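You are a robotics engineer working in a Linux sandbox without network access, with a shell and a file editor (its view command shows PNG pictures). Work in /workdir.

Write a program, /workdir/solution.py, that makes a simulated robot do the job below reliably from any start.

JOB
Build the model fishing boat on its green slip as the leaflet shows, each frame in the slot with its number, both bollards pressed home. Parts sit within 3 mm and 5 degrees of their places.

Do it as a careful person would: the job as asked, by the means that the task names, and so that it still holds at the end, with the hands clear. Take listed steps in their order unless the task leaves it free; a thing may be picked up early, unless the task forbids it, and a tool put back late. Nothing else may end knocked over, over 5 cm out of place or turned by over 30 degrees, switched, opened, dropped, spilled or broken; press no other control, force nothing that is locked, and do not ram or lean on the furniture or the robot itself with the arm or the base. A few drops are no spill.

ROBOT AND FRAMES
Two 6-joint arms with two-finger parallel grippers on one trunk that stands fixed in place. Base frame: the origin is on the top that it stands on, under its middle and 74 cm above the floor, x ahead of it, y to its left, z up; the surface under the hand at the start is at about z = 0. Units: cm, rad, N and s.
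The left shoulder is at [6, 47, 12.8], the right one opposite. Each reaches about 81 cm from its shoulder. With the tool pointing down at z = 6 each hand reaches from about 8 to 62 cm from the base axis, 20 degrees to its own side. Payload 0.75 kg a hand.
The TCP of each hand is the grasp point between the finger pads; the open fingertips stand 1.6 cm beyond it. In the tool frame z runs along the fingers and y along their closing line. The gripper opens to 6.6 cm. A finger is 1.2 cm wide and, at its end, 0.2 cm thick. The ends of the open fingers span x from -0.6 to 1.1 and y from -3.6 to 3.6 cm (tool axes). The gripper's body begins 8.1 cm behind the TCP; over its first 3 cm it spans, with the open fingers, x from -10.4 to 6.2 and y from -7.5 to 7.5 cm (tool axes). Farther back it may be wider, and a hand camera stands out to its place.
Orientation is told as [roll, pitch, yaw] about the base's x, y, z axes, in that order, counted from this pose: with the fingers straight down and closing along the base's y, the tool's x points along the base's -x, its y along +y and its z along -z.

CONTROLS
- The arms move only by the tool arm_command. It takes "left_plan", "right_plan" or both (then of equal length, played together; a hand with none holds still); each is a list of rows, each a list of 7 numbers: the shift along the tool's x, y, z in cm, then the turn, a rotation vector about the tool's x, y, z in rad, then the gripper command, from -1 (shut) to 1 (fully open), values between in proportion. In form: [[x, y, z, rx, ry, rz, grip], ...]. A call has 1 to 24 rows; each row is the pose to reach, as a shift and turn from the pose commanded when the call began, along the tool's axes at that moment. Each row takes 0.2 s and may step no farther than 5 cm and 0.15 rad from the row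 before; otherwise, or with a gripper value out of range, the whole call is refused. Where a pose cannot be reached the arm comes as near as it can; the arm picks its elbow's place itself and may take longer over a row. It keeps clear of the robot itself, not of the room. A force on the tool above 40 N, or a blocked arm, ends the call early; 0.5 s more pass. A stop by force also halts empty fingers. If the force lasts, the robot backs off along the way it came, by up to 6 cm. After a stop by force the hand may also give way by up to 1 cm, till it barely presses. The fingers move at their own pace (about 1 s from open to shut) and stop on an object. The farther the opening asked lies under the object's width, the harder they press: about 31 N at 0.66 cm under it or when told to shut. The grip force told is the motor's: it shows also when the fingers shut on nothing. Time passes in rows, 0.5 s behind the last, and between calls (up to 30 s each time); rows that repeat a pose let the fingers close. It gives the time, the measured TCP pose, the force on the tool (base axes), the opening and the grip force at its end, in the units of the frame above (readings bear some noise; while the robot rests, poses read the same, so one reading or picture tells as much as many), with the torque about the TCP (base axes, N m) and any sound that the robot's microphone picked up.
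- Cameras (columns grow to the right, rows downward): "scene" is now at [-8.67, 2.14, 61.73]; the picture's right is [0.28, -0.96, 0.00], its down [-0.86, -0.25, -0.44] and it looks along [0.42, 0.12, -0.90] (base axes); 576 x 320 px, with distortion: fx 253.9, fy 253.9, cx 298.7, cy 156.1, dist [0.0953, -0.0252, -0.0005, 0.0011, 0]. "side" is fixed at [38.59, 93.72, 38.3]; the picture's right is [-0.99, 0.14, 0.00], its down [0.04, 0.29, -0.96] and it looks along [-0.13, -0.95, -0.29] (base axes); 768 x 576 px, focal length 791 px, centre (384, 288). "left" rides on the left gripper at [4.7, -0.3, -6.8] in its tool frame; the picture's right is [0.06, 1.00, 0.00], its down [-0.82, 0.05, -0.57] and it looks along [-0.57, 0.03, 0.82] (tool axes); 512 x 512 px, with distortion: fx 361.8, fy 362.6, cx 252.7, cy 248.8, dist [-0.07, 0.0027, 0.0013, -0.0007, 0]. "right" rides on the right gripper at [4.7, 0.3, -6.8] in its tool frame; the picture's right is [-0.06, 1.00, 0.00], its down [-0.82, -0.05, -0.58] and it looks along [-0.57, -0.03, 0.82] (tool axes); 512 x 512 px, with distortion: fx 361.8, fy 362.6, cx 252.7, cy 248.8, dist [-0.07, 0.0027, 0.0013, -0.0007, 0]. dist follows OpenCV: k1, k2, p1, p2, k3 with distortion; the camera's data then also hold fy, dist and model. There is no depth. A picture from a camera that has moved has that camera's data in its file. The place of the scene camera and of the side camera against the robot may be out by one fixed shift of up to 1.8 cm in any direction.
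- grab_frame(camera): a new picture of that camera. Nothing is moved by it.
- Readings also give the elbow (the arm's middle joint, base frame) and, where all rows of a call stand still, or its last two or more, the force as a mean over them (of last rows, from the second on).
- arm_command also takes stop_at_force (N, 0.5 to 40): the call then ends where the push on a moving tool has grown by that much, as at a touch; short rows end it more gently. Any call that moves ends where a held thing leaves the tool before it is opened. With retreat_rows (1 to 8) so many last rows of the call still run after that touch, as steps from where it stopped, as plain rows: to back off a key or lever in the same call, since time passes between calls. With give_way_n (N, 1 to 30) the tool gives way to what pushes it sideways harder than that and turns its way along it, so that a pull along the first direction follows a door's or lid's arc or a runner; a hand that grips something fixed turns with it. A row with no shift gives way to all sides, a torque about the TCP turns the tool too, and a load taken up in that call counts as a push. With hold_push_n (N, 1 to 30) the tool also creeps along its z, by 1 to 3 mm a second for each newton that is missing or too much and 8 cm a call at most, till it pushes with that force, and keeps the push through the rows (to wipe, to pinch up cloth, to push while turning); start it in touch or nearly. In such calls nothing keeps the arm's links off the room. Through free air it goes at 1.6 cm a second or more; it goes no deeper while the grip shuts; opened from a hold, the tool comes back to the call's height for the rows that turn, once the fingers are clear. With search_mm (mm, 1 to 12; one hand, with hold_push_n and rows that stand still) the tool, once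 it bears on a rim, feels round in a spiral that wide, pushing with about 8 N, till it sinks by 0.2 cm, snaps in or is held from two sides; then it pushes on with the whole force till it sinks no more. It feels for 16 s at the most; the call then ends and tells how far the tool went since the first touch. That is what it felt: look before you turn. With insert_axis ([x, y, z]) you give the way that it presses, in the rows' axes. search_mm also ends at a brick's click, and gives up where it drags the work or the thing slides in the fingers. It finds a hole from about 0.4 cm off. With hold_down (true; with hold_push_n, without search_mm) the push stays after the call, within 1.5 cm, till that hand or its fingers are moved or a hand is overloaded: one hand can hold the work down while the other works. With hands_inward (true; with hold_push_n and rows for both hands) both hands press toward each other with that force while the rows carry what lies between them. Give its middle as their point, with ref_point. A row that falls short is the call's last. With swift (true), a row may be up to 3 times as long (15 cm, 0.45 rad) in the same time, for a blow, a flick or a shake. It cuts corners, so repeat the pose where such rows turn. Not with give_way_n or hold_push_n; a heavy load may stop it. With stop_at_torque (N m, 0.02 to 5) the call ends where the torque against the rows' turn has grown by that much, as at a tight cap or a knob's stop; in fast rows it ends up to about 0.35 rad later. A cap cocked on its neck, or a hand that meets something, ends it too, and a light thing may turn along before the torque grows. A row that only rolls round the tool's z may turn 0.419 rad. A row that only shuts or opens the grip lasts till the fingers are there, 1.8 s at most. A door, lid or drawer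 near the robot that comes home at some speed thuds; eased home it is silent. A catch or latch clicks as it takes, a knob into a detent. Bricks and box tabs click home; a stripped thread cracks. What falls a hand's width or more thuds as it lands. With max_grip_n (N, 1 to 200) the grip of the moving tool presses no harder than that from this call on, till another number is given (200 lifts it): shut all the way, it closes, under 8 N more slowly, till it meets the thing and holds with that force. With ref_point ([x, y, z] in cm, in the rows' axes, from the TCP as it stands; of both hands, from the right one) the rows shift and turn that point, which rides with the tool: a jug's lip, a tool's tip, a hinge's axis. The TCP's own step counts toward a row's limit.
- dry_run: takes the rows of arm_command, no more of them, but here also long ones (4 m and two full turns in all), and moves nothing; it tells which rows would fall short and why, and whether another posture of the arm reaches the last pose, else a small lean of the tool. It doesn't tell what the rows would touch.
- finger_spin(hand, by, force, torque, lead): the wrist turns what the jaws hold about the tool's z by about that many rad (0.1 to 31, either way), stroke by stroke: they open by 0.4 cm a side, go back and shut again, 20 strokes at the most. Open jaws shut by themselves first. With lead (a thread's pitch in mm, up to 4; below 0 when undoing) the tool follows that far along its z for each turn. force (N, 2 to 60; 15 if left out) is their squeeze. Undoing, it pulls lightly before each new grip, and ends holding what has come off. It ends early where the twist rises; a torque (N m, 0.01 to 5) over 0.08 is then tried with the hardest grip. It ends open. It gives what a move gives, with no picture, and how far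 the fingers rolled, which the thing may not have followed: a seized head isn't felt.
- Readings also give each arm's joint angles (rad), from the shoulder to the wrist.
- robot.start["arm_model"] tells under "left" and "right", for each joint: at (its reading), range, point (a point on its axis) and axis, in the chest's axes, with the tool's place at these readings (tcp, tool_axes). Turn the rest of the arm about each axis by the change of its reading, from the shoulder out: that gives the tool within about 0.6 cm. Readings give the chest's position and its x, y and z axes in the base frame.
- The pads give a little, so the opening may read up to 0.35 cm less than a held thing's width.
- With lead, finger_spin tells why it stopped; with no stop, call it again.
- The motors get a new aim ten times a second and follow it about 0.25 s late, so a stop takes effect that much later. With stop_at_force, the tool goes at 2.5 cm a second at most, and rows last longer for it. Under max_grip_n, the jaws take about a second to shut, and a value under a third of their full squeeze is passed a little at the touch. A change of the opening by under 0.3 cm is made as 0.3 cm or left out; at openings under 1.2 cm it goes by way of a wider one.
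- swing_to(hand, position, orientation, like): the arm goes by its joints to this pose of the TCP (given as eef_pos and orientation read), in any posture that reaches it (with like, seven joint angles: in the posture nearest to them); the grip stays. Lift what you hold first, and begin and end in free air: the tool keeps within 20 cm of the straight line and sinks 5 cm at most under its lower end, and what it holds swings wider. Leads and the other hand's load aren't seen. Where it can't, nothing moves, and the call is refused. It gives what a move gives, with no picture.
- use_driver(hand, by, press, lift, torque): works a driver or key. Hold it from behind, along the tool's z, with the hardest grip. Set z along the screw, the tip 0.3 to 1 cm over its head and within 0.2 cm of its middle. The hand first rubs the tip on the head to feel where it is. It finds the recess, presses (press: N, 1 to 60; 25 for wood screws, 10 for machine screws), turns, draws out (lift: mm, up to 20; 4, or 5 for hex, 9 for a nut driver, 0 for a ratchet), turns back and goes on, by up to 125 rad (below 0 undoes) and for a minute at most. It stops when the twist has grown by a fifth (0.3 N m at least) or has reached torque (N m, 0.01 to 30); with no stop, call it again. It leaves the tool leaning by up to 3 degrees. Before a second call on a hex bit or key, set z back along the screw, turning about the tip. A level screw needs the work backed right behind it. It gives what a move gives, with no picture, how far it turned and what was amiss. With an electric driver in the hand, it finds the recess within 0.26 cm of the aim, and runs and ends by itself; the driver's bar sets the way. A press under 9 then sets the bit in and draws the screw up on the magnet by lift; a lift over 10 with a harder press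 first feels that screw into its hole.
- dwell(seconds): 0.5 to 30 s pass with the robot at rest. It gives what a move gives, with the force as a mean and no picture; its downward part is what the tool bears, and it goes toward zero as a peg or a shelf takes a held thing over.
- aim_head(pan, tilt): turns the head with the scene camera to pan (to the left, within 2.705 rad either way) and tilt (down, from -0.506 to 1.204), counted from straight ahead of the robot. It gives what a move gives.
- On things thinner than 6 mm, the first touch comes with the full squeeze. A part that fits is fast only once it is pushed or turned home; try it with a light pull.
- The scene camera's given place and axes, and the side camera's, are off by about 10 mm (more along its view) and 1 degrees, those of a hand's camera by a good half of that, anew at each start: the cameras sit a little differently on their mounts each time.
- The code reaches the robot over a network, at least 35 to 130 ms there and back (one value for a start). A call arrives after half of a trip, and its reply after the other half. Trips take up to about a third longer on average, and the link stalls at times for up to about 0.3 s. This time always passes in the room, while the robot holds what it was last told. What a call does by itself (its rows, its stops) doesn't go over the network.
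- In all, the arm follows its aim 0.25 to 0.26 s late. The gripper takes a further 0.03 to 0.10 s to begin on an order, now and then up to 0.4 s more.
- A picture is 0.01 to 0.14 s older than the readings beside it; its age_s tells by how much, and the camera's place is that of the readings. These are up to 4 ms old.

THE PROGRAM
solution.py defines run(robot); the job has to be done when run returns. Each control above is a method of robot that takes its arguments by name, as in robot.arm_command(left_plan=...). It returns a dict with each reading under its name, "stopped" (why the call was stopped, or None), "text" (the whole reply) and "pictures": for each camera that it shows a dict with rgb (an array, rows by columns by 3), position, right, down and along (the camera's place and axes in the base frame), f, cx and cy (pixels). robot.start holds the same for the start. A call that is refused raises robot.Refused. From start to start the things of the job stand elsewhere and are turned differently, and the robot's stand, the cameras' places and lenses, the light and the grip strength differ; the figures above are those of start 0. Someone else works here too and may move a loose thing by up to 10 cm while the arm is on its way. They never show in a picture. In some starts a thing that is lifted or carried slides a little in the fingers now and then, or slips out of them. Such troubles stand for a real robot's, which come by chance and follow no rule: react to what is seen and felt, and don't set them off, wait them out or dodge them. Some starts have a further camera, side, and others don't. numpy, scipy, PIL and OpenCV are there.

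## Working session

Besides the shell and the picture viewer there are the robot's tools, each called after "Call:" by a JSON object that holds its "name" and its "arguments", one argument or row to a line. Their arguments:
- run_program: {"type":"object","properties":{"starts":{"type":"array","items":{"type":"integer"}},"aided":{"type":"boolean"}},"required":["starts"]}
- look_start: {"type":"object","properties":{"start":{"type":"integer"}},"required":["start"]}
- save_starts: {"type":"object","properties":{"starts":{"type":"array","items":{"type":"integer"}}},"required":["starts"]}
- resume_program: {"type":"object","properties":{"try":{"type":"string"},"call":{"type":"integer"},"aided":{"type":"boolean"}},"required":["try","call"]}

Start 0 reads:
t: 0.0
left_eef_pos: [35.13, 22.68, 22.39]
left_orientation: [0.014, 0.016, -0.002]
left_contact_force: [-0.3, -0.7, 0.2]
left_moment: [-0.05, -0.01, 0.02]
left_width: 6.61
left_finger_force: 0.1
left_joint angles: [0.696, 0.082, 0.0, 1.484, 0.0, 1.597, 0.695]
left_elbow: [12.41, 41.62, 42.19]
right_eef_pos: [34.06, -8.65, 22.17]
right_orientation: [-0.019, 0.016, 0.01]
right_contact_force: [0.4, 0.4, 0.7]
right_moment: [0.02, 0.0, 0.0]
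right_width: 6.61
right_finger_force: 0.1
right_joint angles: [0.939, 0.449, 0.0, 0.958, 0.002, 1.759, 0.929]
right_elbow: [16.92, -32.19, 37.19]
chest position: [0.01, 0.01, 12.82]
chest axes: [[1.0, 0.0004, 0.0], [-0.0004, 1.0, 0.0], [0.0, 0.0, 1.0]]
head pan, tilt: [0.284, 1.117]
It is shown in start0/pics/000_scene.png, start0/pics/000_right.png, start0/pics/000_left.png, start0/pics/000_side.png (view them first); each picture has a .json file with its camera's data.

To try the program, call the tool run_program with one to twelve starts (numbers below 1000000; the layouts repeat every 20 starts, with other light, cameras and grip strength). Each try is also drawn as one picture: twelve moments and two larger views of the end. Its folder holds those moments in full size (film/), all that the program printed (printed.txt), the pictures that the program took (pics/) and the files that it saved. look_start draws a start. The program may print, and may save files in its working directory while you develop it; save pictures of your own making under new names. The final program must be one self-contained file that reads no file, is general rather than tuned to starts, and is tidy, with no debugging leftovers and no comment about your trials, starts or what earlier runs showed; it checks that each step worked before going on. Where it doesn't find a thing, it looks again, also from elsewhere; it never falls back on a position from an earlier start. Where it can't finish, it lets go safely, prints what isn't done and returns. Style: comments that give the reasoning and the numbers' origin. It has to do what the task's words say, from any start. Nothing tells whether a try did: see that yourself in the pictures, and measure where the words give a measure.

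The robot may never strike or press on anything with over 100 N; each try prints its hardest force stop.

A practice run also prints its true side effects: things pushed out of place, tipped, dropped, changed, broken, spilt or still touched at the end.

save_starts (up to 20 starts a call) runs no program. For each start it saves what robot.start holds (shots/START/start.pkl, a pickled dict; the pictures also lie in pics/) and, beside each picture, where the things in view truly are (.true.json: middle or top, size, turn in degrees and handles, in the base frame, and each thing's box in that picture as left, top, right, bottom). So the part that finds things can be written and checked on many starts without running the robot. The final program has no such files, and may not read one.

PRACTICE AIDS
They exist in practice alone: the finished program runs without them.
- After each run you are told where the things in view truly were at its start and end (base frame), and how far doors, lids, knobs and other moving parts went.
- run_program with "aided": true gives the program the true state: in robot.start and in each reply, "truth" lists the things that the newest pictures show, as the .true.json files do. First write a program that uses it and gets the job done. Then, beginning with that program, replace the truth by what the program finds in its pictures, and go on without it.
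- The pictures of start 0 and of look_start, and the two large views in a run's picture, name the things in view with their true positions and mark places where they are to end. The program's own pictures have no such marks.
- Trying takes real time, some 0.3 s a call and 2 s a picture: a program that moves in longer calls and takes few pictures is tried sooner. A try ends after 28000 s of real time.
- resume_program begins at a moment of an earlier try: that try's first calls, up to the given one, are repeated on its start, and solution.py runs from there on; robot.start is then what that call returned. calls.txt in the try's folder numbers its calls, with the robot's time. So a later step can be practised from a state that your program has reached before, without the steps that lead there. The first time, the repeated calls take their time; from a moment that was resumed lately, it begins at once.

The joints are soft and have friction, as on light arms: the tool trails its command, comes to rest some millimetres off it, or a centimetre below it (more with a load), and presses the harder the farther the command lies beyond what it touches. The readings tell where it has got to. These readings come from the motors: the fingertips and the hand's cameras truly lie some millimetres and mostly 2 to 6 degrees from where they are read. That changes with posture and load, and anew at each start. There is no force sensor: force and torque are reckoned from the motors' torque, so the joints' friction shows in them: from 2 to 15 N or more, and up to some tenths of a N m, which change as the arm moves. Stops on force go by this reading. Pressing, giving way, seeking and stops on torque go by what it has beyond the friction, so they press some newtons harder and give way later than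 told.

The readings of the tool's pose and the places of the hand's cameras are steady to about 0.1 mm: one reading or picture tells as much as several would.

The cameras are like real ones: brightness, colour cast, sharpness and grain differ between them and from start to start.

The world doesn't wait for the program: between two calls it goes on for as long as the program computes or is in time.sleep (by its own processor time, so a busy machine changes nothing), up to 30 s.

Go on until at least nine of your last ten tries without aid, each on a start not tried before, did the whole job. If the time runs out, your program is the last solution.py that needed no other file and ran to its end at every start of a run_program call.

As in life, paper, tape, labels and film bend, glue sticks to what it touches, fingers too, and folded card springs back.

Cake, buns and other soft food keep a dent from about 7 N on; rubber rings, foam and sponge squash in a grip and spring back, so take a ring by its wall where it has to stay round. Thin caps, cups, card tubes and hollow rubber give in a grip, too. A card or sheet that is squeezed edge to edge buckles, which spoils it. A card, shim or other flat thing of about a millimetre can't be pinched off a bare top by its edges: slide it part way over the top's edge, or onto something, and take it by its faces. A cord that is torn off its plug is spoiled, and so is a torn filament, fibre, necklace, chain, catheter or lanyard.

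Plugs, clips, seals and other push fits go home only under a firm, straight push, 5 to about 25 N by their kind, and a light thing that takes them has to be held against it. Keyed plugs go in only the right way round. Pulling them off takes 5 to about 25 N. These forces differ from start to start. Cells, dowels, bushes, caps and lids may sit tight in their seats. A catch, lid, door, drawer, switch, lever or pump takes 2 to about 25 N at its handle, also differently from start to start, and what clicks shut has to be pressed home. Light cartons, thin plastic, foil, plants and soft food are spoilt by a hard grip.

```bash
cd /workdir; ls -laR . | head -50; for f in start0/pics/*.json; do echo $f; cat $f; echo; done; nproc; free -g; python3 -c "import cv2, scipy, numpy; print(cv2.__version__, scipy.__version__, numpy.__version__)"
```

```text
.:
total 16
drwxr-xr-x  4 agent agent 4096 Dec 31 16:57 .
drwxr-xr-x 22 root  root  4096 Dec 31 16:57 ..
drwxr-xr-x  2 agent agent 4096 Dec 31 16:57 pics
drwxr-xr-x  3 agent agent 4096 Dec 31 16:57 start0

./pics:
total 8
drwxr-xr-x 2 agent agent 4096 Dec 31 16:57 .
drwxr-xr-x 4 agent agent 4096 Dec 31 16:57 ..

./start0:
total 12
drwxr-xr-x 3 agent agent 4096 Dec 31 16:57 .
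drwxr-xr-x 4 agent agent 4096 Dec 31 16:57 ..
drwxr-xr-x 2 agent agent 4096 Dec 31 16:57 pics

./start0/pics:
total 1644
drwxr-xr-x 2 agent agent   4096 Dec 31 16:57 .
drwxr-xr-x 3 agent agent   4096 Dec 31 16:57 ..
-rw-r--r-- 1 agent agent    271 Jan  1  1970 000_left.json
-rw-r--r-- 1 agent agent 335632 Jan  1  1970 000_left.png
-rw-r--r-- 1 agent agent    272 Jan  1  1970 000_right.json
-rw-r--r-- 1 agent agent 376180 Jan  1  1970 000_right.png
-rw-r--r-- 1 agent agent    273 Jan  1  1970 000_scene.json
-rw-r--r-- 1 agent agent 309483 Jan  1  1970 000_scene.png
-rw-r--r-- 1 agent agent    194 Jan  1  1970 000_side.json
-rw-r--r-- 1 agent agent 631502 Jan  1  1970 000_side.png
start0/pics/000_left.json
{"position": [30.57, 22.25, 29.32], "right": [-0.059, 0.9982, 0.0157], "down": [0.8253, 0.0399, 0.5632], "along": [0.5615, 0.0462, -0.8262], "f": 361.8, "cx": 252.7, "cy": 248.8, "fy": 362.6, "dist": [-0.07, 0.0027, 0.0013, -0.0007, 0], "model": "radial", "age_s": 0.022}
start0/pics/000_right.json
{"position": [29.52, -8.22, 29.06], "right": [0.0496, 0.9986, -0.0188], "down": [0.8252, -0.0303, 0.564], "along": [0.5626, -0.0435, -0.8255], "f": 361.8, "cx": 252.7, "cy": 248.8, "fy": 362.6, "dist": [-0.07, 0.0027, 0.0013, -0.0007, 0], "model": "radial", "age_s": 0.02}
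start0/pics/000_scene.json
{"position": [-8.67, 2.14, 61.73], "right": [0.2813, -0.9596, 0.0], "down": [-0.8628, -0.2529, -0.4378], "along": [0.4201, 0.1231, -0.8991], "f": 253.9, "cx": 298.7, "cy": 156.1, "fy": 253.9, "dist": [0.0953, -0.0252, -0.0005, 0.0011, 0], "model": "radial", "age_s": 0.029}
start0/pics/000_side.json
{"position": [38.59, 93.72, 38.3], "right": [-0.9906, 0.1366, 0.0], "down": [0.0399, 0.2897, -0.9563], "along": [-0.1306, -0.9473, -0.2924], "f": 791.3, "cx": 384.0, "cy": 288.0, "age_s": 0.037}
2
               total        used        free      shared  buff/cache   available
Mem:               3           0           3           0           0           3
Swap:              0           0           0
4.12.0 1.16.1 2.3.5
```

View /workdir/start0/pics/000_scene.png

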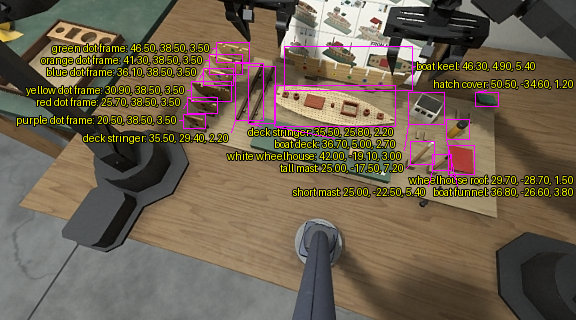

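View /workdir/start0/pics/000_right.png

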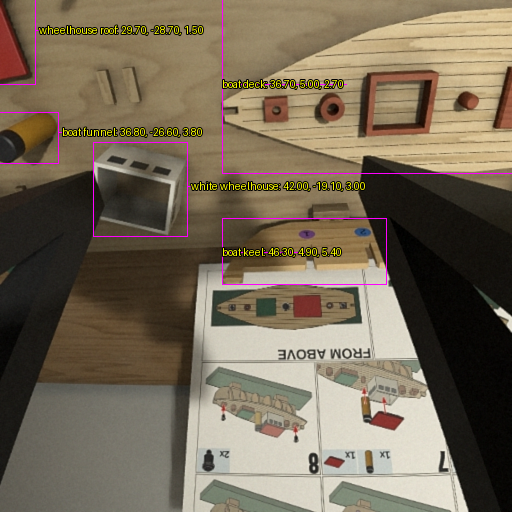

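View /workdir/start0/pics/000_left.png

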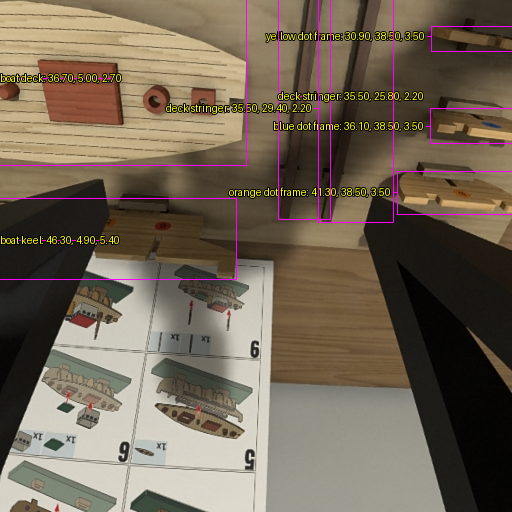

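View /workdir/start0/pics/000_side.png

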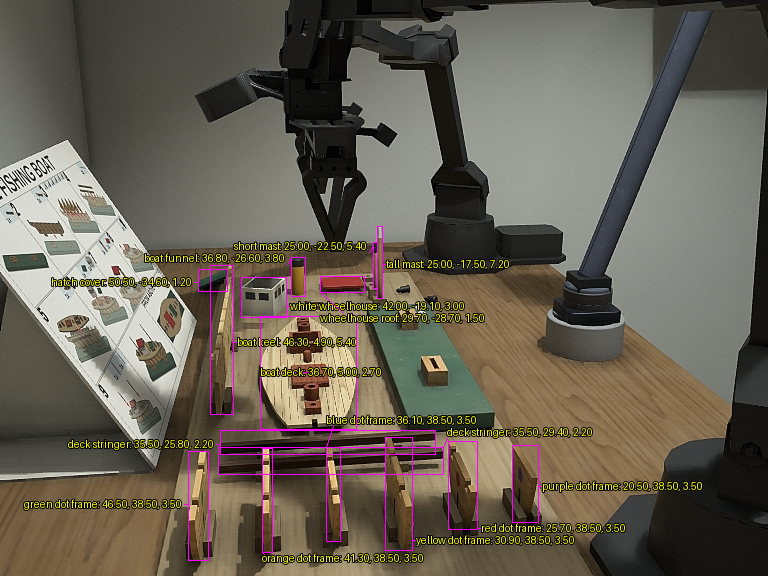

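Call:
{"name": "save_starts", "arguments": {
  "starts": [0,1,2,3,4,5,6,7,8,9,10,11,12,13,14,15,16,17,18,19]
}}

```text
shots/0: start.pkl, pics/000_scene.true.json, pics/000_right.true.json, pics/000_left.true.json, pics/000_side.true.json
shots/1: start.pkl, pics/000_scene.true.json, pics/000_right.true.json, pics/000_left.true.json, pics/000_side.true.json
shots/2: start.pkl, pics/000_scene.true.json, pics/000_right.true.json, pics/000_left.true.json, pics/000_side.true.json
shots/3: start.pkl, pics/000_scene.true.json, pics/000_right.true.json, pics/000_left.true.json, pics/000_side.true.json
shots/4: start.pkl, pics/000_scene.true.json, pics/000_right.true.json, pics/000_left.true.json, pics/000_side.true.json
shots/5: start.pkl, pics/000_scene.true.json, pics/000_right.true.json, pics/000_left.true.json, pics/000_side.true.json
shots/6: start.pkl, pics/000_scene.true.json, pics/000_right.true.json, pics/000_left.true.json, pics/000_side.true.json
shots/7: start.pkl, pics/000_scene.true.json, pics/000_right.true.json, pics/000_left.true.json, pics/000_side.true.json
shots/8: start.pkl, pics/000_scene.true.json, pics/000_right.true.json, pics/000_left.true.json, pics/000_side.true.json
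shots/9: start.pkl, pics/000_scene.true.json, pics/000_right.true.json, pics/000_left.true.json, pics/000_side.true.json
shots/10: start.pkl, pics/000_scene.true.json, pics/000_right.true.json, pics/000_left.true.json, pics/000_side.true.json
shots/11: start.pkl, pics/000_scene.true.json, pics/000_right.true.json, pics/000_left.true.json, pics/000_side.true.json
shots/12: start.pkl, pics/000_scene.true.json, pics/000_right.true.json, pics/000_left.true.json, pics/000_side.true.json
shots/13: start.pkl, pics/000_scene.true.json, pics/000_right.true.json, pics/000_left.true.json, pics/000_side.true.json
shots/14: start.pkl, pics/000_scene.true.json, pics/000_right.true.json, pics/000_left.true.json, pics/000_side.true.json
shots/15: start.pkl, pics/000_scene.true.json, pics/000_right.true.json, pics/000_left.true.json, pics/000_side.true.json
shots/16: start.pkl, pics/000_scene.true.json, pics/000_right.true.json, pics/000_left.true.json, pics/000_side.true.json
shots/17: start.pkl, pics/000_scene.true.json, pics/000_right.true.json, pics/000_left.true.json, pics/000_side.true.json
shots/18: start.pkl, pics/000_scene.true.json, pics/000_right.true.json, pics/000_left.true.json, pics/000_side.true.json
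shots/19: start.pkl, pics/000_scene.true.json, pics/000_right.true.json, pics/000_left.true.json, pics/000_side.true.json
```

```bash
cd /workdir; ls shots/0 shots/0/pics; cat shots/0/pics/000_scene.true.json; echo; python3 -c "
import pickle
d=pickle.load(open('shots/0/start.pkl','rb'))
for k,v in d.items():
    if k=='pictures':
        for c,p in v.items(): print(c,{a:(b if a!='rgb' else b.shape) for a,b in p.items()})
    else: print(k,':',v)
"
```

```text
shots/0:
pics
start.pkl

shots/0/pics:
000_left.json
000_left.png
000_left.true.json
000_right.json
000_right.png
000_right.true.json
000_scene.json
000_scene.png
000_scene.true.json
000_side.json
000_side.png
000_side.true.json
{"time_s": 0.0, "things": [{"name": "boat keel", "centre": [46.3, 4.9, 5.4], "size": [34.2, 0.5, 9.0], "yaw": -90.0, "tilt": 0, "foot_top_z": [0.9, 9.9], "box": [284, 46, 412, 90]}, {"name": "red dot frame", "centre": [25.7, 38.5, 3.5], "size": [0.5, 8.2, 5.2], "yaw": 0.0, "tilt": 0, "foot_top_z": [0.9, 6.1], "box": [187, 97, 217, 113]}, {"name": "orange dot frame", "centre": [41.3, 38.5, 3.5], "size": [0.5, 9.8, 5.2], "yaw": 0.0, "tilt": 0, "foot_top_z": [0.9, 6.1], "box": [209, 54, 242, 74]}, {"name": "yellow dot frame", "centre": [30.9, 38.5, 3.5], "size": [0.5, 10.8, 5.2], "yaw": 0.0, "tilt": 0, "foot_top_z": [0.9, 6.1], "box": [191, 81, 231, 101]}, {"name": "green dot frame", "centre": [46.5, 38.5, 3.5], "size": [0.5, 10.2, 5.2], "yaw": 0.0, "tilt": 0, "foot_top_z": [0.9, 6.1], "box": [216, 42, 249, 62]}, {"name": "blue dot frame", "centre": [36.1, 38.5, 3.5], "size": [0.5, 8.6, 5.2], "yaw": 0.0, "tilt": 0, "foot_top_z": [0.9, 6.1], "box": [203, 68, 233, 85]}, {"name": "purple dot frame", "centre": [20.5, 38.5, 3.5], "size": [0.5, 5.4, 5.2], "yaw": 0.0, "tilt": 0, "foot_top_z": [0.9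, 6.1], "box": [183, 114, 205, 128]}, {"name": "deck stringer", "centre": [35.5, 25.8, 2.2], "size": [20.4, 0.8, 0.8], "yaw": 0.0, "tilt": 0, "foot_top_z": [1.8, 2.6], "box": [248, 66, 275, 123]}, {"name": "deck stringer", "centre": [35.5, 29.4, 2.2], "size": [20.4, 0.8, 0.8], "yaw": 0.0, "tilt": 0, "foot_top_z": [1.8, 2.6], "box": [235, 63, 263, 120]}, {"name": "boat deck", "centre": [36.7, 5.0, 2.7], "size": [33.6, 11.2, 1.8], "yaw": -90.0, "tilt": 0, "foot_top_z": [1.8, 3.6], "box": [274, 85, 395, 126]}, {"name": "white wheelhouse", "centre": [42.0, -19.1, 3.0], "size": [6.0, 4.8, 4.2], "yaw": -109.0, "tilt": 0, "foot_top_z": [0.9, 5.1], "box": [408, 92, 444, 124]}, {"name": "wheelhouse roof", "centre": [29.7, -28.7, 1.5], "size": [6.6, 5.4, 1.2], "yaw": 3.0, "tilt": 0, "foot_top_z": [0.9, 2.1], "box": [448, 145, 474, 174]}, {"name": "hatch cover", "centre": [50.5, -34.6, 1.2], "size": [4.8, 4.4, 1.2], "yaw": 1.0, "tilt": 21, "foot_top_z": [-0.3, 2.6], "box": [475, 92, 498, 106]}, {"name": "boat funnel", "centre": [36.8, -26.6, 3.8], "size": [2.0, 2.0, 5.8], "yaw": -56.0, "tilt": 0, "foot_top_z": [0.9, 6.7], "box": [446, 119, 469, 139]}, {"name": "tall mast", "centre": [25.0, -17.5, 7.2], "size": [0.8, 0.8, 12.5], "yaw": -90.0, "tilt": 0, "foot_top_z": [0.9, 13.4], "box": [410, 141, 434, 164]}, {"name": "short mast", "centre": [25.0, -22.5, 5.4], "size": [0.8, 0.8, 9.0], "yaw": -90.0, "tilt": 0, "foot_top_z": [0.9, 9.9], "box": [432, 154, 451, 170]}]}
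stopped : None
text : t: 0.0
left_eef_pos: [35.13, 22.68, 22.39]
left_orientation: [0.014, 0.016, -0.002]
left_contact_force: [-0.3, -0.7, 0.2]
left_moment: [-0.05, -0.01, 0.02]
left_width: 6.61
left_finger_force: 0.1
left_joint angles: [0.696, 0.082, 0.0, 1.484, 0.0, 1.597, 0.695]
left_elbow: [12.41, 41.62, 42.19]
right_eef_pos: [34.06, -8.65, 22.17]
right_orientation: [-0.019, 0.016, 0.01]
right_contact_force: [0.4, 0.4, 0.7]
right_moment: [0.02, 0.0, 0.0]
right_width: 6.61
right_finger_force: 0.1
right_joint angles: [0.939, 0.449, 0.0, 0.958, 0.002, 1.759, 0.929]
right_elbow: [16.92, -32.19, 37.19]
chest position: [0.01, 0.01, 12.82]
chest axes: [[1.0, 0.0004, 0.0], [-0.0004, 1.0, 0.0], [0.0, 0.0, 1.0]]
head pan, tilt: [0.284, 1.117]
t : 0.0
left_eef_pos : [35.13, 22.68, 22.39]
left_orientation : [0.014, 0.016, -0.002]
left_contact_force : [-0.3, -0.7, 0.2]
left_moment : [-0.05, -0.01, 0.02]
left_width : 6.61
left_finger_force : 0.1
left_joint angles : [0.696, 0.082, 0.0, 1.484, 0.0, 1.597, 0.695]
left_elbow : [12.41, 41.62, 42.19]
right_eef_pos : [34.06, -8.65, 22.17]
right_orientation : [-0.019, 0.016, 0.01]
right_contact_force : [0.4, 0.4, 0.7]
right_moment : [0.02, 0.0, 0.0]
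right_width : 6.61
right_finger_force : 0.1
right_joint angles : [0.939, 0.449, 0.0, 0.958, 0.002, 1.759, 0.929]
right_elbow : [16.92, -32.19, 37.19]
chest position : [0.01, 0.01, 12.82]
chest axes : [[1.0, 0.0004, 0.0], [-0.0004, 1.0, 0.0], [0.0, 0.0, 1.0]]
head pan, tilt : [0.284, 1.117]
scene {'position': array([-8.67,  2.14, 61.73]), 'right': array([ 0.2813, -0.9596,  0.    ]), 'down': array([-0.8628, -0.2529, -0.4378]), 'along': array([ 0.4201,  0.1231, -0.8991]), 'f': 253.9, 'cx': 298.7, 'cy': 156.1, 'fy': 253.9, 'dist': array([ 0.0953, -0.0252, -0.0005,  0.0011,  0.    ]), 'model': 'radial', 'age_s': 0.029, 'rgb': (320, 576, 3)}
right {'position': array([29.52, -8.22, 29.06]), 'right': array([ 0.0496,  0.9986, -0.0188]), 'down': array([ 0.8252, -0.0303,  0.564 ]), 'along': array([ 0.5626, -0.0435, -0.8255]), 'f': 361.8, 'cx': 252.7, 'cy': 248.8, 'fy': 362.6, 'dist': array([-0.07  ,  0.0027,  0.0013, -0.0007,  0.    ]), 'model': 'radial', 'age_s': 0.02, 'rgb': (512, 512, 3)}
left {'position': array([30.57, 22.25, 29.32]), 'right': array([-0.059 ,  0.9982,  0.0157]), 'down': array([0.8253, 0.0399, 0.5632]), 'along': array([ 0.5615,  0.0462, -0.8262]), 'f': 361.8, 'cx': 252.7, 'cy': 248.8, 'fy': 362.6, 'dist': array([-0.07  ,  0.0027,  0.0013, -0.0007,  0.    ]), 'model': 'radial', 'age_s': 0.022, 'rgb': (512, 512, 3)}
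side {'position': array([38.59, 93.72, 38.3 ]), 'right': array([-0.9906,  0.1366,  0.    ]), 'down': array([ 0.0399,  0.2897, -0.9563]), 'along': array([-0.1306, -0.9473, -0.2924]), 'f': 791.3, 'cx': 384.0, 'cy': 288.0, 'age_s': 0.037, 'rgb': (576, 768, 3)}
arm_model : {'left': {'at': [0.69656, 0.08221, 0.0, 1.48388, 0.00017, 1.5975, 0.69429], 'range': [[-3.05433, 3.05433], [-1.81514, 1.22173], [0.0, 0.0], [0.03491, 3.10669], [-3.05433, 3.05433], [-1.8326, 2.19911], [-3.05433, 3.05433]], 'point': [[6.0, 47.0, -4.8], [6.0, 47.0, 0.0], [6.0, 47.0, 0.0], [12.44, 41.61, 29.41], [27.78, 28.78, 29.51], [35.45, 22.37, 29.56], [35.28, 22.51, 19.08]], 'axis': [[0.0, 0.0, -1.0], [0.6415, 0.7671, 0.0], [0.0, 0.0, 0.0], [0.6415, 0.7671, 0.0], [-0.7671, 0.6415, -0.0047], [0.6415, 0.7671, -0.0002], [0.0169, -0.0139, 0.9998]], 'slides': [False, False, False, False, False, False, False], 'tcp': [35.12, 22.65, 9.59], 'tool_axes': [[-0.9999, 0.0014, 0.0162], [0.0016, 0.9999, 0.0139], [-0.0161, 0.0139, -0.9998]]}, 'right': {'at': [0.93881, 0.44907, 0.0, 0.95801, 0.00157, 1.75912, 0.92886], 'range': [[-3.05433, 3.05433], [-1.81514, 1.22173], [0.0, 0.0], [0.03491, 3.10669], [-3.05433, 3.05433], [-1.8326, 2.19911], [-3.05433, 3.05433]], 'point': [[6.0, -47.0, -4.8], [6.0, -47.0, 0.0], [6.0, -47.0, 0.0], [16.86, -32.16, 24.44], [28.52, -16.24, 27.7], [34.35, -8.28, 29.33], [34.19, -8.48, 18.86]], 'axis': [[0.0, 0.0, 1.0], [-0.8068, 0.5908, 0.0], [0.0, 0.0, 0.0], [-0.8068, 0.5908, 0.0], [0.5829, 0.7961, 0.1629], [-0.807, 0.5906, 0.0015], [-0.0159, -0.0191, -0.9997]], 'slides': [False, False, False, False, False, False, False], 'tcp': [34.04, -8.66, 9.36], 'tool_axes': [[-0.9998, -0.0093, 0.0152], [-0.0095, 0.9998, -0.0189], [-0.0151, -0.0191, -0.9997]]}}
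```

```bash
cd /workdir; mkdir -p v; cat > mont.py <<'EOF'
import cv2, numpy as np, sys
def mont(paths, cols, out, scale=1.0, labels=None):
    ims=[cv2.imread(p) if isinstance(p,str) else p for p in paths]
    ims=[cv2.resize(i,None,fx=scale,fy=scale,interpolation=cv2.INTER_CUBIC if scale>1 else cv2.INTER_AREA) for i in ims]
    h=max(i.shape[0] for i in ims); w=max(i.shape[1] for i in ims)
    rows=(len(ims)+cols-1)//cols
    M=np.zeros((rows*h,cols*w,3),np.uint8)
    for k,i in enumerate(ims):
        M[k//cols*h:k//cols*h+i.shape[0],k%cols*w:k%cols*w+i.shape[1]]=i
        if labels: cv2.putText(M,str(labels[k]),(k%cols*w+4,k//cols*h+16),0,0.5,(0,255,255),1)
    cv2.imwrite(out,M)
EOF
python3 -c "
from mont import *
mont([f'shots/{i}/pics/000_scene.png' for i in range(10)],3,'v/a.png',1,list(range(10)))
mont([f'shots/{i}/pics/000_scene.png' for i in range(10,20)],3,'v/b.png',1,list(range(10,20)))
mont([f'shots/0/pics/000_side.png'],1,'v/c.png',2)
"
```

```text
(no output)
```

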